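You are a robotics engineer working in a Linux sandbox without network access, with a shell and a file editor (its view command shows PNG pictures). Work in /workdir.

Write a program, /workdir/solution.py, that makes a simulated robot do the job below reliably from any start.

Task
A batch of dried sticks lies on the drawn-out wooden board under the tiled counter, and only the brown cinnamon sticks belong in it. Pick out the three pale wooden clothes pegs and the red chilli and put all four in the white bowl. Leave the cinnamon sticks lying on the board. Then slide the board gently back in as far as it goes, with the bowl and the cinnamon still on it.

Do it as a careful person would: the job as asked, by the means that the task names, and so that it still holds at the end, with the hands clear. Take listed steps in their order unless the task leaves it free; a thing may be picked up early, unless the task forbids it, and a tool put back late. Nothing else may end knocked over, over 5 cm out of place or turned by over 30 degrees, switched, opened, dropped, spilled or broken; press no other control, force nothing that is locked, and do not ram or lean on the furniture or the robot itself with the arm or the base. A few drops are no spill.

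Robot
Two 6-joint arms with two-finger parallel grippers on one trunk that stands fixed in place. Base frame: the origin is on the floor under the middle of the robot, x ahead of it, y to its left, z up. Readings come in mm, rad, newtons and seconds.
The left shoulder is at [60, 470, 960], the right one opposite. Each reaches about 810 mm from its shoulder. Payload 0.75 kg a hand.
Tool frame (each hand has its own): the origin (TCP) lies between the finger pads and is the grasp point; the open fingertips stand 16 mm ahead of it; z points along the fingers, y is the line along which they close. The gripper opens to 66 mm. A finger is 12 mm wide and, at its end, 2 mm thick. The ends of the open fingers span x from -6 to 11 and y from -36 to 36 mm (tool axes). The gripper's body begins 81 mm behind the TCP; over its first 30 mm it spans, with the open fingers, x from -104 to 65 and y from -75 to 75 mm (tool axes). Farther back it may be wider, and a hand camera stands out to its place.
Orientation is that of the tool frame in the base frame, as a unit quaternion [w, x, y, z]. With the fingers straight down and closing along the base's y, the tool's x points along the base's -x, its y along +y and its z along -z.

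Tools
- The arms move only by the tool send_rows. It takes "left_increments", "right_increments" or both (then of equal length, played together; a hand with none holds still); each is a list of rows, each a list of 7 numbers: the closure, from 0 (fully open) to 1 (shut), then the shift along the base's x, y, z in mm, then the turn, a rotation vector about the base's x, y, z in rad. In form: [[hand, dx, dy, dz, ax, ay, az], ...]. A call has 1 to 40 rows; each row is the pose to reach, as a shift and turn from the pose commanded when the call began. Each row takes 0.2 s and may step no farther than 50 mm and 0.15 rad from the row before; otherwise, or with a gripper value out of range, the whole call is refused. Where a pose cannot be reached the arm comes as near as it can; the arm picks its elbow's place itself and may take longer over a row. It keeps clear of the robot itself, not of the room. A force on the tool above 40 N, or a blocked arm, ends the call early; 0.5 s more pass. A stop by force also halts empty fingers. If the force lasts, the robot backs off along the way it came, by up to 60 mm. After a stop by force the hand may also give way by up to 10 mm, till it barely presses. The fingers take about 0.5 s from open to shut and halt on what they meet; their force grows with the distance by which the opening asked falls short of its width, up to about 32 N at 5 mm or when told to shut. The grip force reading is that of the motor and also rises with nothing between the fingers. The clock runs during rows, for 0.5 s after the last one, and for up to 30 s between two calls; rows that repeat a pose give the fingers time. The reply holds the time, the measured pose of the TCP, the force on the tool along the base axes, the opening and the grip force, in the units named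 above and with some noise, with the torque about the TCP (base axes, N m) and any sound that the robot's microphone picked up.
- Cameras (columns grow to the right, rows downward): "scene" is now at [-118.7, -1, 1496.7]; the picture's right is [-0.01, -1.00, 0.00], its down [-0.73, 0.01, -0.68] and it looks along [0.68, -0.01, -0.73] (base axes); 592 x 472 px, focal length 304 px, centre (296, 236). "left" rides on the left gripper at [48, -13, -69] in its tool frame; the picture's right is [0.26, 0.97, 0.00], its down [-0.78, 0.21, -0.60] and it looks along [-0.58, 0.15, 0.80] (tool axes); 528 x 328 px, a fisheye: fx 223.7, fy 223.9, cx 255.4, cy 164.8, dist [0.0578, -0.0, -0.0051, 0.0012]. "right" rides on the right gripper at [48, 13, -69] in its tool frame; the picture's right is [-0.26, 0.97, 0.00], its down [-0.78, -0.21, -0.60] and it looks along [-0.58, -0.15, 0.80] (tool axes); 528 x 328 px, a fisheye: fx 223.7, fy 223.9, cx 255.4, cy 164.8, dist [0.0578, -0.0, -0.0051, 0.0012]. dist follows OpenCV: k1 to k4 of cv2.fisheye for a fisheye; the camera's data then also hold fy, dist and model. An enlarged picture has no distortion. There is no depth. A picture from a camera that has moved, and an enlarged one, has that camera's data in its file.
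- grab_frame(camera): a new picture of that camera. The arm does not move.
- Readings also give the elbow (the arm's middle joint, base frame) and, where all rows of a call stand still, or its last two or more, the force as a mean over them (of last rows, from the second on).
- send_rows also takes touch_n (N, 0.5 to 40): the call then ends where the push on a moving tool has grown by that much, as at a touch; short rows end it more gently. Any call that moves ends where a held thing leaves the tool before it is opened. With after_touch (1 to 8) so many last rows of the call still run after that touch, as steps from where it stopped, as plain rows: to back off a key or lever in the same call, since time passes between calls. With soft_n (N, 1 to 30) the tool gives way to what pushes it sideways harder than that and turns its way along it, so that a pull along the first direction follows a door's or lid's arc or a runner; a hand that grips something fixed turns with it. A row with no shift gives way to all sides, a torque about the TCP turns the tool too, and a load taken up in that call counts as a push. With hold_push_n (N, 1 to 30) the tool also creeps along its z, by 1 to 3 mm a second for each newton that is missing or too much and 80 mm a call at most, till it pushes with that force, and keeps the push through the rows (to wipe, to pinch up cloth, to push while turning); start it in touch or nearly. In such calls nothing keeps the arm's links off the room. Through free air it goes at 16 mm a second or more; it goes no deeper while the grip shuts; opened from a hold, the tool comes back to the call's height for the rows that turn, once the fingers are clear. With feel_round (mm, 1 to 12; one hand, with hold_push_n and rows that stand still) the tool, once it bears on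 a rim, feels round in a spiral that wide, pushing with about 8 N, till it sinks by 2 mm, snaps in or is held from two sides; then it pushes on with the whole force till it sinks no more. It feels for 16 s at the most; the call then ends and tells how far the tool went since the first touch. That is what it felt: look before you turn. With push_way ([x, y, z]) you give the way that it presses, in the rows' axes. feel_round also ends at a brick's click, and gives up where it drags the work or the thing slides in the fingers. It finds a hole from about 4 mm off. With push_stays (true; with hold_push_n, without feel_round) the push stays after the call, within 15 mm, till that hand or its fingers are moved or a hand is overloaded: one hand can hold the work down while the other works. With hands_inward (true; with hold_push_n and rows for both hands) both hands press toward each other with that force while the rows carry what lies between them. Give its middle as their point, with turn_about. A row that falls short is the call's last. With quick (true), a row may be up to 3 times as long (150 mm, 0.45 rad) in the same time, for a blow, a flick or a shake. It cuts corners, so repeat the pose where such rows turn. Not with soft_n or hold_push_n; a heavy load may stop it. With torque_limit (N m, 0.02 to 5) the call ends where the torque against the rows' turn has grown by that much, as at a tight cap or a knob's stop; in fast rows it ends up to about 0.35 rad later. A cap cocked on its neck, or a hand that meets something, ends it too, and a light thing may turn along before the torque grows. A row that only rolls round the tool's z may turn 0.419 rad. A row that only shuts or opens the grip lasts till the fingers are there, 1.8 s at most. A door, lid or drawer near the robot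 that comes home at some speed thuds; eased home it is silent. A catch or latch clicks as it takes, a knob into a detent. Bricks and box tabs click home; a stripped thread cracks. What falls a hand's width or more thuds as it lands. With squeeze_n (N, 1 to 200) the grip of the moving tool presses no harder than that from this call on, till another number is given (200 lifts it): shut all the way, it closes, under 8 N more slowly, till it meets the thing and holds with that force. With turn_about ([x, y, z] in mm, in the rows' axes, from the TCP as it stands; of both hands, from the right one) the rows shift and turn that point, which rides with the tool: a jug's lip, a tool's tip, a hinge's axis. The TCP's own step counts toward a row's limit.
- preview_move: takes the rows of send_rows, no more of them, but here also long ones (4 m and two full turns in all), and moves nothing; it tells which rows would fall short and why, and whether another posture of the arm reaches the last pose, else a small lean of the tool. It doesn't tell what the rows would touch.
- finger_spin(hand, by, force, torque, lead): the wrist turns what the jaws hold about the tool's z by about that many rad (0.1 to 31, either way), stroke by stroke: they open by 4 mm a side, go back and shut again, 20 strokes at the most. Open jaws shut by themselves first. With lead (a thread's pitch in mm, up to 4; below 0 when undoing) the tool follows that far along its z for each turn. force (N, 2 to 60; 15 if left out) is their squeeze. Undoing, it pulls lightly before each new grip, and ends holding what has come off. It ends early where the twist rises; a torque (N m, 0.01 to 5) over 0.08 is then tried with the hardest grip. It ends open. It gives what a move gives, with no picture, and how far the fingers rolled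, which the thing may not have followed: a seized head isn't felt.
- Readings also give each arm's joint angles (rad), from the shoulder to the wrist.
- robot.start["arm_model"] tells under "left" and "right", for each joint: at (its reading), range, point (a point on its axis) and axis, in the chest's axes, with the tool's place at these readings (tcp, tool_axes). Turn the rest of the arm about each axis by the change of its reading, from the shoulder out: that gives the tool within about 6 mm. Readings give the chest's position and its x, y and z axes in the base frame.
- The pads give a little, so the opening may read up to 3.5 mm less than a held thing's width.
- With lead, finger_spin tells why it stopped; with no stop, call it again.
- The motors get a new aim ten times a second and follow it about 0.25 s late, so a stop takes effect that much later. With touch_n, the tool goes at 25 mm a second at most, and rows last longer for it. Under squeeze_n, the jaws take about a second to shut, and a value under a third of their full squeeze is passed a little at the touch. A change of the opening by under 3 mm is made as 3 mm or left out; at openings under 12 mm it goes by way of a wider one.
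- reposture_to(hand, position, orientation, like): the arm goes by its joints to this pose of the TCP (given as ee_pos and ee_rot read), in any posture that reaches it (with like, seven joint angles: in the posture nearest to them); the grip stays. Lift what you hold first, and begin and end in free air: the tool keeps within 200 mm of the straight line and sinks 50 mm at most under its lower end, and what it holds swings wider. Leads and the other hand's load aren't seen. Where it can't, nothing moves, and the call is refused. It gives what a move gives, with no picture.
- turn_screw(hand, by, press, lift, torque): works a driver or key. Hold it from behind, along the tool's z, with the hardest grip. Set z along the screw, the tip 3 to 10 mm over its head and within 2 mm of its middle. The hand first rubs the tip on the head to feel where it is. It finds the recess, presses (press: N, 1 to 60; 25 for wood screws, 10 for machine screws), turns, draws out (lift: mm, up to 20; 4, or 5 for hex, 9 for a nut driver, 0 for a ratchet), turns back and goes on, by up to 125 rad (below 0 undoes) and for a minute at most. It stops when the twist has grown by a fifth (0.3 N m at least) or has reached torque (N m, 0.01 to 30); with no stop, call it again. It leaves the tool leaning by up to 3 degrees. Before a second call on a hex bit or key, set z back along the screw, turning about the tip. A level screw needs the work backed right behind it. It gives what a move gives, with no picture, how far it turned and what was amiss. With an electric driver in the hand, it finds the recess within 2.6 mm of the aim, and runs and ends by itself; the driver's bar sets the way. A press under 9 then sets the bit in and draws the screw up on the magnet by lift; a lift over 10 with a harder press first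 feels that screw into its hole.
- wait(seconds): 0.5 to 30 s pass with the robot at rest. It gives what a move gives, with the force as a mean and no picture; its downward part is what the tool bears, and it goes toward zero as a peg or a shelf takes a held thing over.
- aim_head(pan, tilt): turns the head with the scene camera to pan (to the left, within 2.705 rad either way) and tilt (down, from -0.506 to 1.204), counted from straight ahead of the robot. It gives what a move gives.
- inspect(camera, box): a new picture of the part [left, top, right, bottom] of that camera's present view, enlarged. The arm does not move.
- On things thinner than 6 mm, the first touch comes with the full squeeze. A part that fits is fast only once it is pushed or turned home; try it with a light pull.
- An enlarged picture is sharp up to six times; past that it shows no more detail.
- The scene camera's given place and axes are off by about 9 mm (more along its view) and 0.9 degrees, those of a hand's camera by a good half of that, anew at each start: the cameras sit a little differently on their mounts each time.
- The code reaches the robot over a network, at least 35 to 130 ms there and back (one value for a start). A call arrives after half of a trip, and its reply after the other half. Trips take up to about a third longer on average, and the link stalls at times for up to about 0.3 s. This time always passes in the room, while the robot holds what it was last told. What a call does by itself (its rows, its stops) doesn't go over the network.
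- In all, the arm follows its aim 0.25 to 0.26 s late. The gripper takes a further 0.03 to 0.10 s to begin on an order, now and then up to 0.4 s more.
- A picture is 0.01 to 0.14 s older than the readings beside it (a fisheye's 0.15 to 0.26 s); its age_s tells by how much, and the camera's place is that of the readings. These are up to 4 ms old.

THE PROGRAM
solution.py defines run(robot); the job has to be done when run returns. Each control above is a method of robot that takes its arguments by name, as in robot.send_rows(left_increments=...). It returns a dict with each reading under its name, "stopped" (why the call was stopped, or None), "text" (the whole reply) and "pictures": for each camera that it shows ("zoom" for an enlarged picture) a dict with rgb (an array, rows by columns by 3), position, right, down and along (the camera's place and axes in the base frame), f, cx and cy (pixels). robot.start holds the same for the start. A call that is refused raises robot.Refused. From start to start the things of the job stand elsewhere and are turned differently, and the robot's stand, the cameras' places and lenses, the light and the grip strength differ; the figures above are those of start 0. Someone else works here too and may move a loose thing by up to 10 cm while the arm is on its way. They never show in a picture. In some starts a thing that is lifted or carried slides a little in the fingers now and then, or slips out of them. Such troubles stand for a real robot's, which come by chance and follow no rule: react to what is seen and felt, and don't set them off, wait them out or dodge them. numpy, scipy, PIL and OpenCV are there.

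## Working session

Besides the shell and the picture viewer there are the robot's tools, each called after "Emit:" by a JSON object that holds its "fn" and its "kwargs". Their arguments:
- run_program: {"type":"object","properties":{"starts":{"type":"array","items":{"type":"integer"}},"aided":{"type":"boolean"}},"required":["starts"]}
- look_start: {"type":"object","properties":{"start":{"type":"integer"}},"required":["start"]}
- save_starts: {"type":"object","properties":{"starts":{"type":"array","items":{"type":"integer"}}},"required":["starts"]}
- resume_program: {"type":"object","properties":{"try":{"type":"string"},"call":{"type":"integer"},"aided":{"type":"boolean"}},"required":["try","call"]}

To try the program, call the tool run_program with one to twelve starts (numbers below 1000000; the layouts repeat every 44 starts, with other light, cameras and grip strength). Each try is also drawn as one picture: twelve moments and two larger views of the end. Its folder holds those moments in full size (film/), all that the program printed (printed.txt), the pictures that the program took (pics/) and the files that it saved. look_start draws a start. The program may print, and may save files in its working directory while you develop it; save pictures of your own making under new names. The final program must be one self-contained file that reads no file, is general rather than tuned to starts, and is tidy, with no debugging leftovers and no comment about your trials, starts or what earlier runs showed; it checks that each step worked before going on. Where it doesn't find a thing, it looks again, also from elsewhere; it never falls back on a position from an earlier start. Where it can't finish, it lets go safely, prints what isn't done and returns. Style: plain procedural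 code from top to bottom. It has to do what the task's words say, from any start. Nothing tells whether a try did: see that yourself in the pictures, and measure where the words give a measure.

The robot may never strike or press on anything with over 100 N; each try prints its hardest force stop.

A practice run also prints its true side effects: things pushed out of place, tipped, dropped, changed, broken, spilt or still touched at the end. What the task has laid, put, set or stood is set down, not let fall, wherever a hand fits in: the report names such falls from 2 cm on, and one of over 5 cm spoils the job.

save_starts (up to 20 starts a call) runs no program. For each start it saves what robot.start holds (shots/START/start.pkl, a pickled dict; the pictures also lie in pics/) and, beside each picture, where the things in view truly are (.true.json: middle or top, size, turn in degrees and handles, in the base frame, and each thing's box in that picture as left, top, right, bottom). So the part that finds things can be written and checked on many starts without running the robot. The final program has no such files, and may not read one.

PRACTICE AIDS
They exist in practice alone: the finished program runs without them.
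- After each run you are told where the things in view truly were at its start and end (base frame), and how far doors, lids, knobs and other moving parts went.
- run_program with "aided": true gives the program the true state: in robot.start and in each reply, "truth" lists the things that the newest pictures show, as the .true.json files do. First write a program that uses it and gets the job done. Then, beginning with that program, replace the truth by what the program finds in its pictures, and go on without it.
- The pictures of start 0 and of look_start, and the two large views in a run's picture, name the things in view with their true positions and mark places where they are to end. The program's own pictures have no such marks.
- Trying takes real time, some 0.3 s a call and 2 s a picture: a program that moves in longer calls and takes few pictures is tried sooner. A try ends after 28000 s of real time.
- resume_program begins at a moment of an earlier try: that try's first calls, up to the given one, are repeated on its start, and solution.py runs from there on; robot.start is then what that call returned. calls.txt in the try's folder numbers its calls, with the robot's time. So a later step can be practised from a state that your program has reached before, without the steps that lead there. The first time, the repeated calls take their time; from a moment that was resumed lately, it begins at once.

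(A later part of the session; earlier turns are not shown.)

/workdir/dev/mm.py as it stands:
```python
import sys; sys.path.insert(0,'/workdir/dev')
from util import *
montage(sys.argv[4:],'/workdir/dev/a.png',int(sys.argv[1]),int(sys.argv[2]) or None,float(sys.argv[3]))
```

```bash
cd /workdir; grep -n "pick\|close_in\|draw_bowl\|push_board" runs/021_start67/log.txt | cut -c1-200; echo; grep -v "^< find_things\|^< survey\|^< measure\|^< settle\|^> settle" runs/021_start67/log.txt | cut -c1-260 | awk '/#8[0-9] /{f=1} f{print} /#12[0-9] /{exit}'
```

```text
16:> close_in [{kind=chilli at=[430.3  28.5 806. ] yaw=-0.76 fit=0.79 tried=[]}, {hand=right position=[424.5  28.3 819.8] rotation=(-19, 20, 8) opening=46.00 offset=0.00 cost=2.08}]
39:< close_in {hand=right position=[419.6  37.4 819.5] rotation=(-22, 28, 8) opening=46.00 offset=0.00 cost=2.50}
40:> pick [{kind=chilli at=[427.3  36.4 806. ] yaw=-0.81 fit=0.79 tried=[]}, {hand=right position=[419.6  37.4 819.5] rotation=(-22, 28, 8) opening=46.00 offset=0.00 cost=2.50}]
52:< pick {kind=chilli middle=[-1.7  0.6 12.7] axis=[-0.9 -0.   0.5]}
98:> close_in [{kind=peg at=[463.   97.4 806. ] yaw=-0.80 fit=0.65 tried=[]}, {hand=left position=[459.2 101.3 816.7] rotation=(-46, 20, 0) opening=46.00 offset=0.00 cost=0.00}]
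115:< close_in {hand=left position=[467.1 112.1 816.7] rotation=(-46, 20, 0) opening=46.00 offset=0.00 cost=0.01}
116:> pick [{kind=peg at=[470.9 108.2 806. ] yaw=-0.80 fit=0.65 tried=[]}, {hand=left position=[467.1 112.1 816.7] rotation=(-46, 20, 0) opening=46.00 offset=0.00 cost=0.01}]
127:< pick {kind=peg middle=[-1.5 -0.  12. ] axis=[-0.9  0.   0.4]}
172:> close_in [{kind=peg at=[629.7  96.9 806. ] yaw=-0.63 fit=0.68 tried=[]}, {hand=left position=[623.6 101.4 816.5] rotation=(-36, 28, 0) opening=34.00 offset=0.00 cost=0.32}]
189:< close_in {hand=left position=[627.7 114.9 816.5] rotation=(-36, 28, 0) opening=34.00 offset=0.00 cost=0.31}
190:> pick [{kind=peg at=[633.8 110.4 806. ] yaw=-0.63 fit=0.68 tried=[]}, {hand=left position=[627.7 114.9 816.5] rotation=(-36, 28, 0) opening=34.00 offset=0.00 cost=0.31}]
203:< pick {kind=peg middle=[-1.7 -0.  12.8] axis=[-0.9  0.   0.5]}
249:> close_in [{kind=peg at=[ 657.2 -132.   806. ] yaw=-0.86 fit=0.59 tried=[]}, {hand=right position=[ 653.3 -142.   820.9] rotation=(86, 40, -15) opening=46.00 offset=0.00 cost=9.27}]
266:< close_in {hand=right position=[ 664.4 -138.3  820.9] rotation=(79, 40, -15) opening=46.00 offset=0.00 cost=8.86}
267:> pick [{kind=peg at=[ 669.4 -128.8  806. ] yaw=-0.98 fit=0.59 tried=[]}, {hand=right position=[ 664.4 -138.3  820.9] rotation=(79, 40, -15) opening=46.00 offset=0.00 cost=8.86}]
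279:< pick None
290:> close_in [{kind=peg at=[ 668.1 -130.8  806. ] yaw=-1.08 fit=0.57 tried=[right]}, {hand=right position=[ 673.5 -160.3  817.9] rotation=(73, 45, -8) opening=46.00 offset=-21.60 cost=7.92}]
307:< close_in {hand=right position=[ 677.9 -152.7  817.9] rotation=(69, 45, -8) opening=46.00 offset=-21.60 cost=7.93}
308:> pick [{kind=peg at=[ 674.5 -123.   806. ] yaw=-1.15 fit=0.57 tried=[right]}, {hand=right position=[ 677.9 -152.7  817.9] rotation=(69, 45, -8) opening=46.00 offset=-21.60 cost=7.93}]
320:< pick {kind=peg middle=[-17.2  -0.3  29.4] axis=[-0.7  0.   0.7]}
370:> draw_bowl []
410:< draw_bowl True
418:> draw_bowl []
458:< draw_bowl True
466:> draw_bowl []
506:< draw_bowl True
515:> draw_bowl []
556:< draw_bowl True
565:> draw_bowl []
605:< draw_bowl True
614:> draw_bowl []
616:< draw_bowl False
629:> push_board [330.00]
718:< push_board True

   #80 t120 l n1 d[ 0.   0.  13.2] a[0. 0. 0.] -> [627.5 115.2 818.9] F[-12.8   7.9   2.8] op34.2 g0.0  
< lower 16.43
   #81 t123 l n7 d[0. 0. 0.] a[0. 0. 0.] -> [624.4 114.2 818.8] F[-22.   13.2   4.3] op11.0 g19.8  
< shut 11.00
   #82 t126 l n10 d[-20.2  12.7 119.5] a[0. 0. 0.] -> [601.3 128.5 904.5] F[-4.5  2.1 -9.8] op11.0 g19.3  
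   #83 t127 l n4 d[-5.8  3.6 34.1] a[0. 0. 0.] -> [598.8 130.6 939.3] F[-1.8  1.4 -8.8] op11.0 g19.6  
< pick {kind=peg middle=[-1.7 -0.  12.8] axis=[-0.9  0.   0.5]}
> put_in_bowl [left, {kind=peg middle=[-1.7 -0.  12.8] axis=[-0.9  0.   0.5]}]
   #84 t129 l n6 d[-81.5 -98.4  19.9] a[-3.4 -4.9 -7. ] -> [520.8  34.3 965.6] F[ 22.9 -20.3   3.7] op11.0 g19.6  
      TRUTH chilli[568, -16, 810]45.0 bowl[563, -15, 830]-43.0 peg[561, -16, 822]-51.0 peg[528, 17, 955]139.0T6 peg[663, -129, 805]-50.0 board[772, 188, 786]187.3 stick[682, -110, 804]-45.0 stick[717, -74, 804]-45.0
   #85 grab_frame {'camera': 'left'}
< find_bowl [[551.3  -8.  861. ], 0.36]
< fit_rim [[558.4  -9.8 857.3], [0. 0. 1.], 0.77]
< fit_rim [[558.2  -9.7 857. ], [0. 0. 1.], 0.77]
< fit_rim [[558.1  -9.7 857.3], [0. 0. 1.], 0.77]
< fit_rim [[558.   -9.6 857.2], [0. 0. 1.], 0.77]
< sight_bowl [560.5  -8.7 857.3]
   #86 t131 l n6 d[ 17.9 -22.1 -55.8] a[-3.2 -3.  -0.6] -> [538.5  12.2 935.4] F[ 3.9 -4.   6.4] op11.0 g19.5  
   #87 t132 l n3 d[  0.2  -0.  -25.6] a[ 1.5  2.  -0.1] -> [536.1  12.3 907. ] F[-7.5  6.6  2.5] op11.0 g19.4  
      TRUTH chilli[568, -16, 810]45.0 bowl[563, -15, 830]-43.0 peg[561, -16, 822]-51.0 peg[541, -7, 897]137.0T10 peg[663, -129, 805]-50.0 board[772, 188, 786]187.3 stick[682, -110, 804]-45.0 stick[717, -74, 804]-45.0
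   #88 grab_frame {'camera': 'left'}
< find_bowl [[565.1  -7.1 861. ], 0.33]
< fit_rim [[564.9  -6.  857.2], [0. 0. 1.], 0.72]
< fit_rim [[564.9  -6.1 857.2], [0. 0. 1.], 0.72]
< fit_rim [[564.9  -6.  857.2], [0. 0. 1.], 0.72]
< fit_rim [[564.8  -6.  857.2], [0. 0. 1.], 0.71]
< sight_bowl [566.1  -5.3 857.7]
   #89 t134 l n4 d[ 23.4 -11.3 -26.8] a[-0.1 -0.1  0.8] -> [554.6   0.4 874.5] F[-22.7  22.   -0.9] op11.0 g19.4  
   #90 t135 l n2 d[4.9 0.6 5.7] a[-0.1 -0.2  0.5] -> [560.1   1.3 879.8] F[-25.   22.5  -0.5] op11.0 g19.4  
> lower [left, [565.6  -4.8 850.2], (-43, 35, 0)]
   #91 t137 l n4 d[  5.5  -6.1 -11.9] a[-0.1 -0.2 -0.4] -> [566.6  -4.5 868.8] F[-25.9  22.4  -0.8] op11.0 g19.0  
   #92 t138 l n3 d[-1.  -0.3 -7.5] a[-0.1 -0.2 -0.4] -> [567.7  -6.5 868.6] F[ 5.5 -6.3  6. ] op11.0 g19.8  
   #93 t139 l n3 d[-2.1  1.7 -7.4] a[0.4 0.3 0.2] -> [565.2  -3.9 856.5] F[ 6.2 -5.9  3.1] op11.0 g18.7  
   #94 t140 l n2 d[ 0.4 -0.9 -4. ] a[-0.1 -0.1  0.4] -> [566.7  -4.3 856.9] F[ 7.5 -5.9  5.3] op11.0 g19.9  
   #95 t141 l n2 d[-1.1 -0.5 -4. ] a[ 0.2  0.2 -0.1] -> [565.4  -3.5 850.7] F[-7.6  7.1  1.6] op11.0 g19.1  
< lower 0.54
   #96 t142 l n3 d[0. 0. 0.] a[0. 0. 0.] -> [565.   -4.2 850.1] F[-1.9  1.5  3. ] op24.1 g0.1  
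   #97 t144 l n7 d[-12.7  11.9  87.1] a[0. 0. 0.] -> [553.    7.7 906.1] F[-4.1  3.9 -8.4] op24.1 g0.1  
   #98 t146 l n4 d[-4.6  4.3 31.5] a[0. 0. 0.] -> [548.6  11.9 936.3] F[ 1.  -1.3 -8.8] op24.1 g0.1  
< put_in_bowl True
   #99 t150 l n16 d[-298.6  428.1  173.7] a[12.  30.5 41.7] -> [ 254.2  436.8 1148.6] F[10.  -2.7  8.8] op24.1 g0.1  
      TRUTH chilli[568, -16, 810]45.0 bowl[563, -15, 830]-43.0 peg[561, -16, 822]-51.0 peg[569, -22, 833]137.0T1 peg[663, -129, 805]-50.0 board[772, 188, 786]187.3
   #100 inspect {'camera': 'scene', 'box': [171, 165, 376, 299]}
< find_bowl [[558.2 -29.5 861. ], 0.84]
< choose [19.54, {kind=peg at=[ 657.2 -132.   806. ] yaw=-0.86 fit=0.59 tried=[]}, {hand=right position=[ 653.3 -142.   820.9] rotation=(86, 40, -15) opening=46.00 offset=0.00 cost=9.27}, True]
> close_in [{kind=peg at=[ 657.2 -132.   806. ] yaw=-0.86 fit=0.59 tried=[]}, {hand=right position=[ 653.3 -142.   820.9] rotation=(86, 40, -15) opening=46.00 offset=0.00 cost=9.27}]
   #101 t156 r n20 d[ 372.5  223.3 -218.3] a[ 16.4 -40.9  86.9] -> [ 617.5 -217.1  919.4] F[-16.1  -4.    2.3] op46.4 g0.1  
      TRUTH chilli[568, -16, 810]45.0 bowl[563, -15, 830]-43.0 peg[561, -16, 822]-51.0 peg[569, -22, 833]137.0T1 peg[663, -129, 805]-50.0 board[772, 188, 786]187.3 stick[682, -110, 804]-45.0 stick[717, -74, 804]-45.0
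   #102 grab_frame {'camera': 'right'}
< find_again {kind=peg at=[ 670.4 -123.9  806. ] yaw=-0.96 fit=0.77}
   #103 t158 r n6 d[ 30.4  49.7 -38.5] a[-0.2 -1.3 -6.1] -> [ 648.3 -167.4  880.1] F[-20.9  -8.2   3.1] op46.4 g0.1  
      TRUTH chilli[568, -16, 810]45.0 bowl[563, -15, 830]-43.0 peg[561, -16, 822]-51.0 peg[569, -22, 833]137.0T1 peg[663, -129, 805]-50.0 board[772, 188, 786]187.3 stick[682, -110, 804]-45.0 stick[717, -74, 804]-45.0
   #104 grab_frame {'camera': 'right'}
< find_again {kind=peg at=[ 667.2 -127.9  806. ] yaw=-0.95 fit=0.76}
   #105 t160 r n4 d[  9.2  20.2 -29.2] a[-0.1  0.   0.2] -> [ 659.1 -148.9  850.2] F[-23.7 -10.2   2.4] op46.4 g0.0  
      TRUTH chilli[568, -16, 810]45.0 bowl[563, -15, 830]-43.0 peg[561, -16, 822]-51.0 peg[569, -22, 833]137.0T1 peg[663, -129, 805]-50.0 board[772, 188, 786]187.3 stick[682, -110, 804]-45.0 stick[717, -74, 804]-45.0
   #106 grab_frame {'camera': 'right'}
< find_again {kind=peg at=[ 669.4 -128.8  806. ] yaw=-0.98 fit=0.67}
< close_in {hand=right position=[ 664.4 -138.3  820.9] rotation=(79, 40, -15) opening=46.00 offset=0.00 cost=8.86}
> pick [{kind=peg at=[ 669.4 -128.8  806. ] yaw=-0.98 fit=0.59 tried=[]}, {hand=right position=[ 664.4 -138.3  820.9] rotation=(79, 40, -15) opening=46.00 offset=0.00 cost=8.86}]
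> lower [right, [ 664.4 -138.3  806.9], (79, 40, -15)]
   #107 t162 r n4 d[  5.3  10.6 -12. ] a[-0.   0.1 -1.2] -> [ 663.8 -136.9  838.3] F[-24.4 -10.2   4.2] op46.4 g0.1  
   #108 t163 r n4 d[  0.6  -1.4 -12. ] a[ 0.1 -0.2 -0.3] -> [ 665.7 -136.9  829.6] F[-12.1  -4.6   5. ] op46.4 g0.0  
   #109 t164 r n3 d[-1.3 -1.4 -9.1] a[0.1 0.3 0. ] -> [ 666.6 -136.5  827.1] F[5.2 1.3 7.4] op46.4 g0.0  
   #110 t166 r n3 d[-2.2 -1.8 -8.1] a[-0.7  0.7  0.5] -> [ 666.3 -136.5  827. ] F[-17.7  -6.3   9.4] op45.8 g0.1  
   #111 t167 r n3 d[-1.9 -1.8 -8. ] a[-0.7  0.4  0.6] -> [ 666.1 -136.3  827.1] F[-11.7  -1.6  10.9] op45.5 g0.1  
   #112 t168 r n1 d[ 0.   0.  22.7] a[0. 0. 0.] -> [ 662.  -138.5  827.2] F[-7.2 -1.4  4.2] op45.8 g0.1  
< lower 20.30
   #113 t171 r n7 d[0. 0. 0.] a[0. 0. 0.] -> [ 662.6 -140.3  829.2] F[6.2 1.8 4.7] op0.0 g25.6  
< shut 0.00
   #114 t173 r n3 d[0. 0. 0.] a[0. 0. 0.] -> [ 662.8 -139.9  831.1] F[5.6 3.7 1.1] op46.4 g0.1  
< pick None
   #115 t175 r n9 d[-18.4 -10.1 104.9] a[0. 0. 0.] -> [ 641.3 -151.1  904. ] F[16.1  6.8 -5.3] op46.4 g0.2  
   #116 t177 r n4 d[-5.7 -3.1 32.4] a[0. 0. 0.] -> [ 635.  -154.1  936.2] F[12.3  5.9 -4.3] op46.4 g0.1  
   #117 t181 r n18 d[-385.  -285.9  173.8] a[-16.2  39.4 -81.3] -> [ 256.6 -437.  1144.2] F[8.3 2.8 5.3] op46.4 g0.0  
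      TRUTH chilli[568, -16, 810]45.0 bowl[563, -15, 830]-43.0 peg[561, -16, 822]-51.0 peg[569, -22, 833]137.0T1 peg[668, -125, 805]-60.0 board[772, 188, 786]187.3
   #118 inspect {'camera': 'scene', 'box': [171, 165, 376, 299]}
< find_bowl [[558.2 -29.3 861. ], 0.84]
< choose [20.20, {kind=peg at=[ 668.1 -130.8  806. ] yaw=-1.08 fit=0.57 tried=[right]}, {hand=right position=[ 673.5 -160.3  817.9] rotation=(73, 45, -8) opening=46.00 offset=-21.60 cost=7.92}, True]
> close_in [{kind=peg at=[ 668.1 -130.8  806. ] yaw=-1.08 fit=0.57 tried=[right]}, {hand=right position=[ 673.5 -160.3  817.9] rotation=(73, 45, -8) opening=46.00 offset=-21.60 cost=7.92}]
   #119 t187 r n19 d[ 379.5  196.3 -221.3] a[ 24.2 -40.7  71.7] -> [ 629.  -243.3  916.2] F[-18.3  -2.3   1.5] op46.4 g0.0  
      TRUTH chilli[568, -16, 810]45.0 bowl[563, -15, 830]-43.0 peg[561, -16, 822]-51.0 peg[569, -22, 833]137.0T1 peg[668, -125, 805]-60.0 board[772, 188, 786]187.3 stick[683, -110, 804]-46.0 stick[718, -74, 804]-45.0
   #120 grab_frame {'camera': 'right'}
```

```bash
cd /workdir; sed -n '290,632p' runs/021_start67/log.txt | grep -v "^< find_things\|^< survey\|^< measure\|^< settle\|^> settle\|^< fit_rim\|^< find_bowl" | cut -c1-230 | head -150; ls runs/021_start67 runs/021_start67/pics | head -80
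```

```text
> close_in [{kind=peg at=[ 668.1 -130.8  806. ] yaw=-1.08 fit=0.57 tried=[right]}, {hand=right position=[ 673.5 -160.3  817.9] rotation=(73, 45, -8) opening=46.00 offset=-21.60 cost=7.92}]
   #119 t187 r n19 d[ 379.5  196.3 -221.3] a[ 24.2 -40.7  71.7] -> [ 629.  -243.3  916.2] F[-18.3  -2.3   1.5] op46.4 g0.0  
      TRUTH chilli[568, -16, 810]45.0 bowl[563, -15, 830]-43.0 peg[561, -16, 822]-51.0 peg[569, -22, 833]137.0T1 peg[668, -125, 805]-60.0 board[772, 188, 786]187.3 stick[683, -110, 804]-46.0 stick[718, -74, 804]-45.0
   #120 grab_frame {'camera': 'right'}
< find_again {kind=peg at=[ 677.  -117.9  806. ] yaw=-1.12 fit=0.75}
   #121 t190 r n7 d[ 32.6  57.7 -38.3] a[-0.5 -1.6 -2.2] -> [ 662.  -189.3  876.7] F[-11.3  -4.4   3.3] op46.4 g0.1  
      TRUTH chilli[568, -16, 810]45.0 bowl[563, -15, 830]-43.0 peg[561, -16, 822]-51.0 peg[569, -22, 833]137.0T1 peg[668, -125, 805]-60.0 board[772, 188, 786]187.3 stick[683, -110, 804]-46.0 stick[718, -74, 804]-45.0
   #122 grab_frame {'camera': 'right'}
< find_again {kind=peg at=[ 675.8 -121.9  806. ] yaw=-1.13 fit=0.76}
   #123 t191 r n4 d[ 12.   27.  -28.8] a[ 0.2  0.1 -0.5] -> [ 674.6 -161.1  846.6] F[-23.9  -8.6   2.9] op46.4 g0.0  
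      TRUTH chilli[568, -16, 810]45.0 bowl[563, -15, 830]-43.0 peg[561, -16, 822]-51.0 peg[569, -22, 833]137.0T1 peg[668, -125, 805]-60.0 board[772, 188, 786]187.3 stick[683, -110, 804]-46.0 stick[718, -74, 804]-45.0
   #124 grab_frame {'camera': 'right'}
< find_again {kind=peg at=[ 674.5 -123.   806. ] yaw=-1.15 fit=0.52}
< close_in {hand=right position=[ 677.9 -152.7  817.9] rotation=(69, 45, -8) opening=46.00 offset=-21.60 cost=7.93}
> pick [{kind=peg at=[ 674.5 -123.   806. ] yaw=-1.15 fit=0.57 tried=[right]}, {hand=right position=[ 677.9 -152.7  817.9] rotation=(69, 45, -8) opening=46.00 offset=-21.60 cost=7.93}]
> lower [right, [ 677.9 -152.7  803.9], (69, 45, -8)]
   #125 t193 r n4 d[  3.3   8.4 -12. ] a[ 0.   0.2 -1. ] -> [ 677.5 -152.9  835.8] F[-12.   -4.6   4.4] op46.4 g0.0  
   #126 t195 r n4 d[  0.4   0.2 -12. ] a[-0.1  0.3 -0. ] -> [ 677.3 -152.4  824.9] F[-18.2  -8.2   5.2] op46.4 g0.1  
   #127 t196 r n3 d[ 0.6 -0.3 -8.4] a[ 0.1 -0.1  0.1] -> [ 679.8 -151.   824.6] F[-22.7  -9.4   9.7] op46.4 g0.0  
   #128 t197 r n3 d[-1.9 -1.7 -8.3] a[-0.4  0.2  0.2] -> [ 681.4 -149.8  824.9] F[-4.5 -1.8  9.9] op46.1 g0.1  
   #129 t198 r n3 d[-3.5 -2.9 -8.4] a[-1.   0.9  0.3] -> [ 681.2 -150.1  824.6] F[-3.4  2.  10.8] op45.5 g0.1  
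   #130 t199 r n1 d[ 0.   0.  24.8] a[0. 0. 0.] -> [ 676.7 -153.   824.5] F[23.4  9.4  1. ] op45.8 g0.0  
< lower 20.59
   #131 t202 r n7 d[0. 0. 0.] a[0. 0. 0.] -> [ 673.8 -153.7  821.5] F[7.5 4.  1.2] op11.3 g20.1  
< shut 11.30
   #132 t205 r n9 d[-20.3 -10.4 113.9] a[0. 0. 0.] -> [ 654.7 -165.2  911. ] F[13.5  4.8 -6. ] op11.3 g20.3  
< pick {kind=peg middle=[-17.2  -0.3  29.4] axis=[-0.7  0.   0.7]}
> put_in_bowl [right, {kind=peg middle=[-17.2  -0.3  29.4] axis=[-0.7  0.   0.7]}]
   #133 t207 r n8 d[-151.9  104.8   60.2] a[ -2.7   8.6 -27.8] -> [504.4 -61.7 977.1] F[16.5 14.5 -0.4] op11.3 g20.4  
      TRUTH chilli[568, -16, 810]45.0 bowl[563, -15, 830]-43.0 peg[561, -16, 822]-51.0 peg[569, -22, 833]137.0T1 peg[525, -38, 962]-137.0T9 board[772, 188, 786]187.5 stick[748, -119, 804]-96.0 stick[850, -33, 804]-155.0
   #134 grab_frame {'camera': 'right'}
< sight_bowl [558.9 -26.5 857.9]
   #135 t209 r n5 d[ 15.2   0.7 -54. ] a[ 2.3  1.1 -1.2] -> [517.2 -59.5 947.1] F[0.3 0.3 5.1] op11.3 g20.6  
   #136 t210 r n3 d[  2.4  -1.5 -24. ] a[-1.4  1.4 -0. ] -> [519.1 -61.3 923.8] F[0.3 1.4 5.8] op11.3 g20.5  
      TRUTH chilli[568, -16, 810]45.0 bowl[563, -15, 830]-43.0 peg[561, -16, 822]-51.0 peg[569, -22, 833]137.0T1 peg[540, -37, 909]-138.0T6 board[772, 188, 786]187.5 stick[748, -119, 804]-96.0 stick[850, -33, 804]-155.0
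   #137 grab_frame {'camera': 'right'}
< sight_bowl [560.1 -27.8 855.7]
   #138 t212 r n4 d[ 17.4  13.  -32.9] a[-0.2  0.3 -0. ] -> [533.6 -51.2 885.8] F[-14.7 -11.6   1.1] op11.3 g20.5  
   #139 t213 r n2 d[2.9 2.9 5.1] a[ 0.4 -0.5 -0.1] -> [537.8 -47.8 892.3] F[-14.9 -13.4  -0.2] op11.3 g20.7  
> lower [right, [542.8 -42.8 860.9], (41, 35, 0)]
   #140 t214 r n4 d[  5.   5. -12.] a[ 0.1 -0.1 -0. ] -> [543.  -43.6 879.3] F[-14.7 -12.5   1.7] op11.3 g20.1  
   #141 t215 r n3 d[-0.2  0.8 -7.3] a[ 0.1 -0.1 -0. ] -> [544.7 -42.3 874.1] F[-6.8 -6.5  3.7] op11.3 g20.5  
   #142 t216 r n2 d[-1.9 -0.5 -5.3] a[-0.   0.2 -0. ] -> [545.  -42.2 872.1] F[2.7 2.7 5.6] op11.3 g20.3  
   #143 t217 r n2 d[-2.2 -0.6 -4.5] a[-0.3  0.5 -0.1] -> [542.4 -43.4 867.9] F[3.9 3.  4.1] op11.3 g20.4  
   #144 t218 r n2 d[ 0.4  0.6 -4. ] a[-0.1  0.   0.4] -> [541.  -43.1 860.2] F[-9.  -7.6  3.2] op11.3 g20.0  
< lower -0.73
   #145 t221 r n3 d[0. 0. 0.] a[0. 0. 0.] -> [541.3 -43.8 860. ] F[3.2 2.1 1.7] op24.4 g0.1  
   #146 t223 r n7 d[-11.6 -10.2  77.2] a[0. 0. 0.] -> [529.7 -53.6 913.5] F[ 9.   8.6 -4.9] op24.4 g0.0  
< put_in_bowl True
   #147 t226 r n15 d[-279.7 -386.4  196.5] a[-11.9  31.5 -40.1] -> [ 253.9 -434.3 1141.1] F[8.3 2.8 7.1] op24.4 g0.1  
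      TRUTH chilli[568, -16, 810]45.0 bowl[563, -15, 830]-43.0 peg[561, -16, 822]-51.0 peg[569, -22, 833]137.0T1 peg[558, -22, 843]-138.0T39 board[772, 188, 786]187.5
   #148 inspect {'camera': 'scene', 'box': [171, 165, 376, 299]}
      TRUTH chilli[568, -16, 810]45.0 bowl[563, -15, 830]-43.0 peg[561, -16, 822]-51.0 peg[569, -22, 833]137.0T1 peg[558, -22, 843]-138.0T39 board[772, 188, 786]187.5
   #149 inspect {'camera': 'scene', 'box': [171, 165, 376, 299]}
> draw_bowl []
< plan_draw 32.00
< plan_hook {hand=left position=[498.9 -42.3 853.1] rotation=(-76, 35, 7) shift=[-32.3 -31.3  -0. ] cost=1.32}
< plan_hook {hand=right position=[506.2 -63.9 852.7] rotation=(134, 0, -14) shift=[-32.3 -31.3  -0. ] cost=1.46}
   #150 t234 l n20 d[ 227.  -433.3 -205.1] a[-15.8 -31.3 -75.5] -> [479.    9.9 933.5] F[-16.1  16.7  -0.9] op48.1 g0.1  
      TRUTH chilli[568, -16, 810]45.0 bowl[563, -15, 830]-43.0 peg[561, -16, 822]-51.0 peg[569, -22, 833]137.0T1 peg[558, -22, 843]-138.0T39 board[772, 188, 786]187.5 stick[748, -119, 804]-96.0 stick[850, -33, 804]-155.0
   #151 grab_frame {'camera': 'left'}
< sight_bowl [563.6  -9.7 858.9]
   #152 t236 l n4 d[ 13.4 -27.  -27.6] a[-0.6 -1.3 -0.1] -> [489.4 -18.2 907. ] F[-16.3  17.5   0.4] op48.1 g0.2  
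      TRUTH chilli[568, -16, 810]45.0 bowl[563, -15, 830]-43.0 peg[561, -16, 822]-51.0 peg[569, -22, 833]137.0T1 peg[558, -22, 843]-138.0T39 board[772, 188, 786]187.5 stick[748, -119, 804]-96.0 stick[850, -33, 804]-155.0
   #153 grab_frame {'camera': 'left'}
< sight_bowl [564.1  -0.8 862.9]
   #154 t238 l n3 d[  9.   -2.4 -16. ] a[ 0.2 -0.   0.4] -> [496.6 -22.2 890.8] F[-18.2  17.6  -0.1] op48.1 g0.1  
> lower [left, [503.7 -32.4 855. ], (-76, 35, 7)]
   #155 t239 l n4 d[  7.1 -10.2 -12. ] a[ 0.1 -0.1  0.2] -> [506.6 -31.3 878.3] F[-20.8  21.5  -0.6] op48.1 g0.0  
   #156 t240 l n3 d[-2.9 -1.1 -9.3] a[ 0.2  0.2 -0.1] -> [505.4 -34.2 875.9] F[ 2.2 -1.6  5.6] op48.1 g0.1  
   #157 t241 l n3 d[-1.7  1.8 -8.3] a[ 0.4  0.6 -0.1] -> [501.8 -31.5 866.3] F[ 7.6 -6.9  5.1] op48.1 g0.0  
   #158 t242 l n2 d[ 1.9 -0.9 -4.5] a[-0.2 -0.1 -0.2] -> [501.1 -30.8 859.1] F[-15.3  14.7   3.4] op48.1 g0.1  
   #159 t243 l n2 d[ 2.6 -1.6 -4. ] a[-0.6 -0.5  0. ] -> [502.4 -32.8 853.9] F[-16.4  14.3   2.8] op48.1 g0.0  
< lower -1.13
   #160 t244 l n1 d[ 0.  0. 12.] a[0. 0. 0.] -> [501.7 -32.  854.9] F[-14.8  13.4  -3.6] op48.1 g0.2  
   #161 t245 l n3 d[ -8.8 -10.8   0.1] a[-0.4 -0.8  0.2] -> [495.2 -42.8 859.2] F[-15.3  16.3  -1.2] op48.1 g0.1  
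   #162 t247 l n4 d[-13.1 -10.4  -4.2] a[0.1 0.1 0.2] -> [487.8 -53.1 859.1] F[ 12.4 -11.3   2.9] op48.4 g0.7  
   #163 t248 l n4 d[-16.4 -10.6  -4.1] a[ 0.5  1.  -0.7] -> [472.3 -63.2 855.7] F[ 9.8 -9.7  3.2] op48.1 g0.4  
   #164 t249 l n3 d[8.6 8.4 6. ] a[0.4 0.3 0.3] -> [476.5 -55.2 855.2] F[-11.5  13.   -2.4] op48.1 g0.4  
   #165 t251 l n7 d[-10.2  12.8  82. ] a[0. 0. 0.] -> [465.2 -43.3 915.6] F[-3.1  3.4 -9.8] op48.1 g0.1  
< draw_bowl True
   #166 t255 l n17 d[-215.2  483.3  194.4] a[17.1 31.1 75.8] -> [ 253.9  432.2 1147.2] F[10.4 -3.5  8.2] op48.1 g0.1  
      TRUTH chilli[554, -35, 810]39.0 bowl[550, -33, 830]-49.0 peg[547, -34, 822]-57.0 peg[556, -40, 833]131.0T1 peg[543, -37, 843]-139.0T39 board[772, 188, 786]187.5
   #167 inspect {'camera': 'scene', 'box': [171, 165, 376, 299]}
> draw_bowl []
< plan_draw 10.00
< plan_hook {hand=left position=[483.3 -57.4 853.1] rotation=(-76, 35, 7) shift=[-16.5 -16.   -0. ] cost=1.31}
< plan_hook {hand=right position=[491.6 -78.1 856. ] rotation=(-46, 0, 7) shift=[-16.5 -16.   -0. ] cost=0.56}
   #168 t261 r n18 d[ 233.2  350.3 -193.9] a[  7.3  -0.9 -46.2] -> [481.8 -88.1 941. ] F[-17.8 -16.9  -3.1] op48.4 g0.1  
      TRUTH chilli[554, -35, 810]39.0 bowl[550, -33, 830]-49.0 peg[547, -34, 822]-57.0 peg[556, -40, 833]131.0T1 peg[543, -37, 843]-139.0T39 board[772, 188, 786]187.5 stick[748, -119, 804]-96.0 stick[850, -33, 804]-155.0
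   #169 grab_frame {'camera': 'right'}
< sight_bowl [541.9 -36.8 861.5]
   #170 t263 r n3 d[  2.4  -1.6 -29.5] a[ 1.4 -0.5  0.4] -> [485.3 -88.3 909.7] F[6.9 5.7 3.4] op48.4 g0.1  
      TRUTH chilli[554, -35, 810]39.0 bowl[550, -33, 830]-49.0 peg[547, -34, 822]-57.0 peg[556, -40, 833]131.0T1 peg[543, -37, 843]-139.0T39 board[772, 188, 786]187.5 stick[748, -119, 804]-96.0 stick[850, -33, 804]-155.0
   #171 grab_frame {'camera': 'right'}
< sight_bowl [543.1 -37.5 860.6]
   #172 t264 r n3 d[  1.8  -0.5 -18.1] a[0.3 0.  0.4] -> [487.  -89.  895.5] F[4.6 5.4 5.2] op48.4 g0.0  
> lower [right, [488.7 -87.3 855.6], (-46, 0, 7)]
   #173 t266 r n4 d[  1.7   1.7 -12. ] a[-0.6  0.3 -0.1] -> [488.8 -88.3 884.2] F[-3.  -3.8  3.6] op48.4 g0.1  
   #174 t267 r n3 d[ -0.1   1.  -11.5] a[-0.3  0.2 -0.1] -> [488.5 -88.4 869.9] F[-15.3 -13.9   0.5] op48.4 g0.0  
   #175 t268 r n2 d[ 0.2  1.1 -5.7] a[ 0.6 -0.5 -0.2] -> [490.2 -86.4 863.6] F[2.2 3.  2.9] op48.4 g0.0  
   #176 t269 r n2 d[-1.5 -0.9 -4. ] a[-0.2  0.3 -0.1] -> [489.1 -87.2 860.6] F[5.4 3.8 3.6] op48.4 g0.1  
   #177 t270 r n2 d[-0.4 -0.1 -4. ] a[-0.1  0.2 -0.1] -> [489.3 -87.3 859.8] F[1.  0.3 4.6] op48.4 g0.1  
   #178 t271 r n2 d[-0.6  0.  -4. ] a[-0.1  0.2  0.4] -> [488.6 -87.4 855.5] F[2.9 3.4 5.4] op48.4 g0.1  
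< lower -0.06
   #179 t272 r n1 d[ 0.  0. 12.] a[0. 0. 0.] -> [486.6 -89.7 857.2] F[-13.3 -12.1  -2.3] op48.4 g0.1  
   #180 t273 r n3 d[-6.1 -5.6 -1.6] a[ 0.7 -0.7  0.1] -> [480.5 -93.8 846.8] F[19.5 16.9 -1.3] op48.7 g1.2  
   #181 t274 r n4 d[-8.3 -9.5  8.8] a[ 0.5 -0.7 -0.1] -> [ 471.8 -104.5  853.5] F[18.4 16.7 -1.7] op48.7 g0.4  
   #182 t275 r n3 d[8.6 8.4 6. ] a[ 0.1 -0.1 -0.2] -> [481.7 -95.6 876.4] F[-16.4 -14.1  -0.7] op48.4 g0.1  
   #183 t277 r n6 d[-9.5 -8.4 63.4] a[0. 0. 0.] -> [ 472.3 -104.3  917.4] F[-0.2 -0.1 -7.9] op48.4 g0.1  
< draw_bowl True
   #184 t280 r n14 d[-222.3 -335.7  192.6] a[-5.8  2.4 45.8] -> [ 255.8 -435.3 1139.4] F[8.4 2.5 6.6] op48.4 g0.1  
      TRUTH chilli[538, -42, 810]45.0 bowl[534, -40, 830]-43.0 peg[531, -42, 822]-51.0 peg[540, -47, 833]137.0T1 peg[527, -46, 843]-133.0T39 board[772, 188, 786]187.6
   #185 inspect {'camera': 'scene', 'box': [171, 165, 376, 299]}
> draw_bowl []
< plan_draw -8.00
< plan_hook {hand=left position=[571.3  20.1 856.1] rotation=(-31, 35, 0) shift=[15.1 14.7  0. ] cost=1.19}
< plan_hook {hand=right position=[583.8 -17.7 862.7] rotation=(84, 42, -21) shift=[15.1 14.7  0. ] cost=5.88}
   #186 t287 l n20 d[ 276.8 -387.7 -199.6] a[-10.7 -31.1 -29.7] -> [525.7  52.3 940.7] F[-15.3  16.6  -1. ] op48.1 g0.2  
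      TRUTH chilli[538, -42, 810]45.0 bowl[534, -40, 830]-43.0 peg[531, -42, 822]-51.0 peg[540, -47, 833]137.0T1 peg[527, -46, 843]-133.0T39 board[772, 188, 786]187.6 stick[748, -119, 804]-96.0 stick[850, -33, 804]-155.0
   #187 grab_frame {'camera': 'left'}
< sight_bowl [532.2 -28.8 855.1]
   #188 t289 l n5 d[ 25.9 -12.  -35.5] a[-0.7 -0.6 -0.4] -> [549.9  37.4 903.8] F[-15.8  14.4  -0.4] op48.1 g0.0  
      TRUTH chilli[538, -42, 810]45.0 bowl[534, -40, 830]-43.0 peg[531, -42, 822]-51.0 peg[540, -47, 833]137.0T1 peg[527, -46, 843]-133.0T39 board[772, 188, 786]187.6 stick[748, -119, 804]-96.0 stick[850, -33, 804]-155.0
   #189 grab_frame {'camera': 'left'}
< sight_bowl [534.6 -27.8 857.5]
   #190 t290 l n3 d[ 15.5  -2.9 -15.2] a[ 0.3 -0.3 -0. ] -> [566.4  35.8 889.4] F[-20.8  18.1  -0.6] op48.1 g0.1  
> lower [left, [576.2  28.  852.6], (-31, 35, 0)]
   #191 t292 l n4 d[  9.8  -7.8 -12. ] a[0.3 0.3 0.1] -> [576.8  27.7 878.2] F[-22.6  21.2  -0.9] op48.1 g0.1  
   #192 t293 l n3 d[ -0.6   0.3 -10.2] a[ 0.1  0.2 -0.2] -> [576.5  27.2 869.4] F[-6.5  6.1  3.8] op48.1 g0.1  
   #193 t294 l n3 d[-0.3  0.8 -6.7] a[-0.1 -0.   0.3] -> [577.9  26.9 865.7] F[ 4.7 -4.   6.2] op48.1 g0.0  
   #194 t295 l n2 d[-1.7  1.1 -5.2] a[ 0.4  0.4 -0.2] -> [576.8  27.9 860.7] F[ 5.6 -5.4  5.9] op48.1 g0.1  
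   #195 t296 l n2 d[-0.6  0.1 -4. ] a[0.1 0.1 0.1] -> [576.7  27.6 857.1] F[ 5.4 -4.8  6.8] op48.1 g0.0  
   #196 t297 l n2 d[-0.5  0.4 -4. ] a[0.2 0.2 0. ] -> [577.1  31.2 849.8] F[-20.8  20.4   1.4] op47.8 g0.0  
< lower -2.84
   #197 t298 l n1 d[ 0.  0. 12.] a[0. 0. 0.] -> [575.1  33.4 847.9] F[-2.   2.9 -1.6] op47.8 g0.0  
   #198 t299 l n3 d[8.7 1.9 4.7] a[-1.  -1.2 -0.2] -> [579.   34.4 849.3] F[-12.6  11.   -2.8] op48.1 g0.0  
   #199 t300 l n4 d[12.3  8.3  3.3] a[-0.6 -0.8  0.4] -> [593.5  38.6 862.9] F[-22.8  17.9  -0.6] op48.1 g0.2  
   #200 t302 l n3 d[-8.6 -8.4  6. ] a[ 0.7  0.8 -0.1] -> [586.4  32.6 867.5] F[-19.9  18.7  -1.1] op48.1 g0.0  
   #201 t303 l n6 d[-10.7   8.9  69.6] a[0. 0. 0.] -> [575.7  40.2 912.6] F[-2.8  3.1 -8.9] op48.1 g0.0  
< draw_bowl True
   #202 t307 l n17 d[-325.7  399.8  197.4] a[ 8.3 32.2 29.9] -> [ 257.3  439.  1149.7] F[ 9.4 -3.3  9.6] op48.1 g0.1  
   #203 t308 l n3 d[ -7.3   1.  -39.7] a[0.5 3.6 0.1] -> [ 247.3  440.8 1111.5] F[ 9.2 -2.6  9.5] op48.1 g0.1  
      TRUTH chilli[538, -42, 810]46.0 bowl[534, -41, 830]-43.0 peg[531, -41, 822]-51.0 peg[541, -45, 833]138.0T1 peg[527, -45, 842]-130.0T30 board[772, 188, 786]187.6
   #204 inspect {'camera': 'scene', 'box': [171, 165, 376, 299]}
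> draw_bowl []
< plan_draw -8.00
< plan_hook {hand=left position=[570.9  19.7 856.1] rotation=(-31, 35, 0) shift=[15.1 14.7  0. ] cost=1.19}
< plan_hook {hand=right position=[583.4 -18.1 862.7] rotation=(84, 42, -21) shift=[15.1 14.7  0. ] cost=5.85}
   #205 t315 l n20 d[ 280.3 -395.2 -165.4] a[ -9.5 -34.7 -30.1] -> [523.3  49.  933.7] F[-16.2  17.6  -0.5] op48.1 g0.1  
runs/021_start67:
calls.txt
film
film.png
log.txt
pics
printed.txt
rec.pkl
solution.py

runs/021_start67/pics:
000_left.json
000_left.png
000_right.json
000_right.png
000_scene.json
000_scene.png
005_scene.json
005_scene.png
006_zoom.json
006_zoom.png
007_zoom.json
007_zoom.png
010_right.json
010_right.png
012_right.json
012_right.png
014_right.json
014_right.png
017_right.json
017_right.png
030_right.json
030_right.png
033_right.json
033_right.png
048_zoom.json
048_zoom.png
051_left.json
051_left.png
053_left.json
053_left.png
055_left.json
055_left.png
066_left.json
066_left.png
069_left.json
069_left.png
084_zoom.json
084_zoom.png
087_left.json
087_left.png
089_left.json
089_left.png
091_left.json
091_left.png
104_left.json
104_left.png
108_left.json
108_left.png
122_zoom.json
122_zoom.png
124_right.json
124_right.png
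127_right.json
127_right.png
129_right.json
129_right.png
143_zoom.json
143_zoom.png
146_right.json
146_right.png
148_right.json
148_right.png
150_right.json
150_right.png
161_right.json
161_right.png
165_right.json
165_right.png
177_zoom.json
```

```bash
cd /workdir; python3 dev/mm.py 2 800 1.3 runs/021_start67/pics/122_zoom.png runs/021_start67/pics/129_right.png runs/021_start67/pics/150_right.png runs/021_start67/pics/177_zoom.png
```

```text
(no output)
```

View /workdir/dev/a.png

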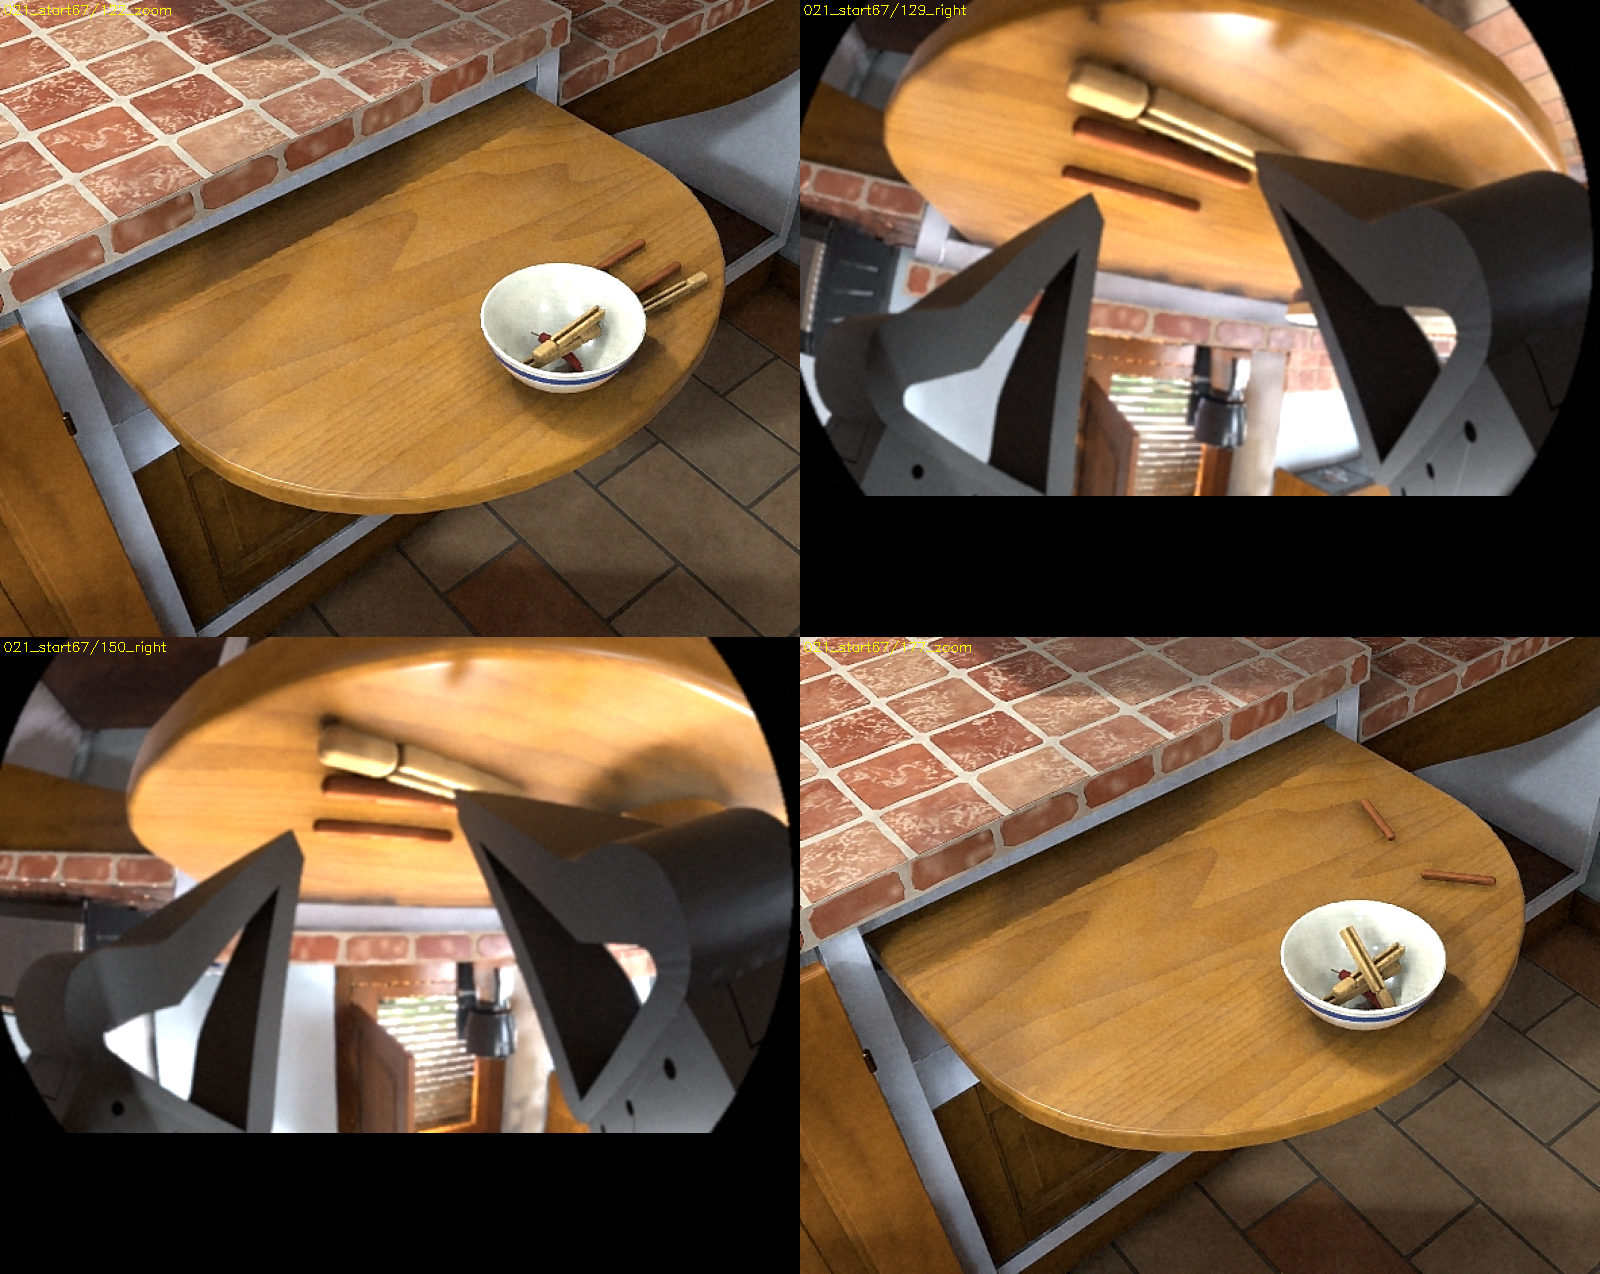

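```bash
cd /workdir; grep "^< find_things" runs/021_start67/log.txt | cut -c1-700 | head -6; cat dev/tp2.py; cat dev/env.py; cat dev/ed.py
```

```text
< find_things [{kind=peg at=[622.4  80.9 806. ] yaw=-0.62 fit=0.69}, {kind=peg at=[458.3  81.  806. ] yaw=-0.80 fit=0.66}, {kind=peg at=[ 650.2 -155.   806. ] yaw=-0.89 fit=0.60}, {kind=chilli at=[430.3  28.5 806. ] yaw=-0.76 fit=0.79}, {kind=cinnamon at=[ 674.2 -142.5  806. ] yaw=-0.78 fit=0.66}, {kind=cinnamon at=[ 703.  -100.5  806. ] yaw=-0.81 fit=0.62}]
< find_things [{kind=peg at=[632.6  88.6 806. ] yaw=-0.63 fit=0.67}, {kind=peg at=[466.5  90.  806. ] yaw=-0.80 fit=0.65}, {kind=peg at=[ 658.9 -148.1  806. ] yaw=-0.82 fit=0.57}, {kind=cinnamon at=[712.4 -92.8 806. ] yaw=-0.79 fit=0.65}, {kind=cinnamon at=[ 675.  -126.1  806. ] yaw=-0.79 fit=0.61}]
< find_things [{kind=peg at=[632.7  89.  806. ] yaw=-0.63 fit=0.68}, {kind=peg at=[ 660.1 -148.1  806. ] yaw=-0.85 fit=0.61}, {kind=cinnamon at=[ 676.4 -127.3  806. ] yaw=-0.80 fit=0.67}, {kind=cinnamon at=[714.1 -94.2 806. ] yaw=-0.79 fit=0.64}]
< find_things [{kind=peg at=[ 660.  -148.3  806. ] yaw=-0.86 fit=0.59}, {kind=cinnamon at=[718.6 -98.6 806. ] yaw=-0.79 fit=0.71}, {kind=cinnamon at=[ 676.4 -127.3  806. ] yaw=-0.79 fit=0.64}]
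< find_things [{kind=peg at=[ 668.1 -148.6  806. ] yaw=-1.08 fit=0.57}, {kind=cinnamon at=[715.6 -95.6 806. ] yaw=-0.79 fit=0.70}, {kind=cinnamon at=[ 679.6 -128.6  806. ] yaw=-0.84 fit=0.55}]
< find_things [{kind=cinnamon at=[ 740.9 -133.6  806. ] yaw=1.45 fit=0.84}, {kind=cinnamon at=[842.8 -49.2 806. ] yaw=0.41 fit=0.69}]
exec(open('/workdir/dev/tp.py').read().split("if __name__")[0])
for s in range(44):
    w=true_world(s); w['in_bowl']=['chilli']; u,v=on_board(w,w['bowl'])
    rel={h:plan_release(h,w,hold_of('peg',attitude(0.,.45),0.))['cost'] for h in SHOULDER}
    o=[f"u{u:.0f} v{v:.0f} rel {rel['left']:.0f}/{rel['right']:.0f}"]
    for t in w['things']:
        if t['kind']=='cinnamon': continue
        g={h:plan_grasp(h,w,t)['cost'] for h in SHOULDER}; h=min(g,key=g.get)
        old=t['at']; out=level(old-SHOULDER[h]); t['at']=old+22*out/norm(out); far=plan_grasp(h,w,t)['cost']; t['at']=old
        o.append(f"{t['kind'][0]} {g['left']:.0f}/{g['right']:.0f}"+(f"(+22:{far:.0f})" if far>6 else ''))
    print(s,' | '.join(o))
import sys,time,pickle,json,glob,os; sys.path.insert(0,'/workdir/dev')
import util
exec(''.join(open(f).read() for f in sorted(glob.glob('/workdir/dev/parts/p[0-4]_*.py'))))
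np.set_printoptions(precision=1, suppress=True, linewidth=200)
KIND={'dolly peg':'peg','dried chilli':'chilli','cinnamon stick':'cinnamon','soup bowl':'bowl'}
class Fake:
    def __init__(s,p,h): s.p=p; s.h=h
    def grab_frame(s,camera): return {'pictures':{s.h:s.p}}
def records(run,name):
    """yield (record, picture) for traced vision calls"""
    D=pickle.load(open(run+'/rec.pkl','rb'))
    files=[(f,json.load(open(f))) for f in sorted(glob.glob(run+'/pics/*.json')) if not f.endswith('true.json') and '/000_' not in f and not f.endswith('scene.json')]
    calls=sorted({r['call'] for r in D['rec']})
    files=files[1:]
    if len(files)!=len(calls): print('mismatch',run,len(files),len(calls))
    for r in D['rec']:
        if r['name']!=name: continue
        f=files[calls.index(r['call'])][0][:-5]+'.png'; p=util.load(f); h=f[:-4].split('_')[-1]
        if h!='zoom':
            latest.update(r['latest']); p=hand_picture(Fake(p,h),h)
        else: p['position']=r['args'][0]['position']
        r['hand']=h; r['file']=f
        yield r,p
def true_near(r,kind,at):
    c=[t for t in r['truth'] if KIND.get(t['name'])==kind]
    return min(c,key=lambda t:norm(level(np.array(t['centre'])-at))) if c else None
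import re
def sub(f,a,b,n=1):
    f='/workdir/dev/parts/'+f; s=open(f).read(); assert s.count(a)==n,(f,a,s.count(a)); open(f,'w').write(s.replace(a,b))
def subfn(f,name,new):
    f='/workdir/dev/parts/'+f; s=open(f).read(); m=re.search(r'^def '+name+r'\(.*?(?=^def |^# ---|\Z)',s,re.S|re.M); assert m,name
    open(f,'w').write(s[:m.start()]+(new.strip('\n')+'\n\n\n' if new.strip() else '')+s[m.end():])
H,A,V,P,J='p0_head.py','p1_arm.py','p2_vision.py','p3_plan.py','p4_job.py'
```

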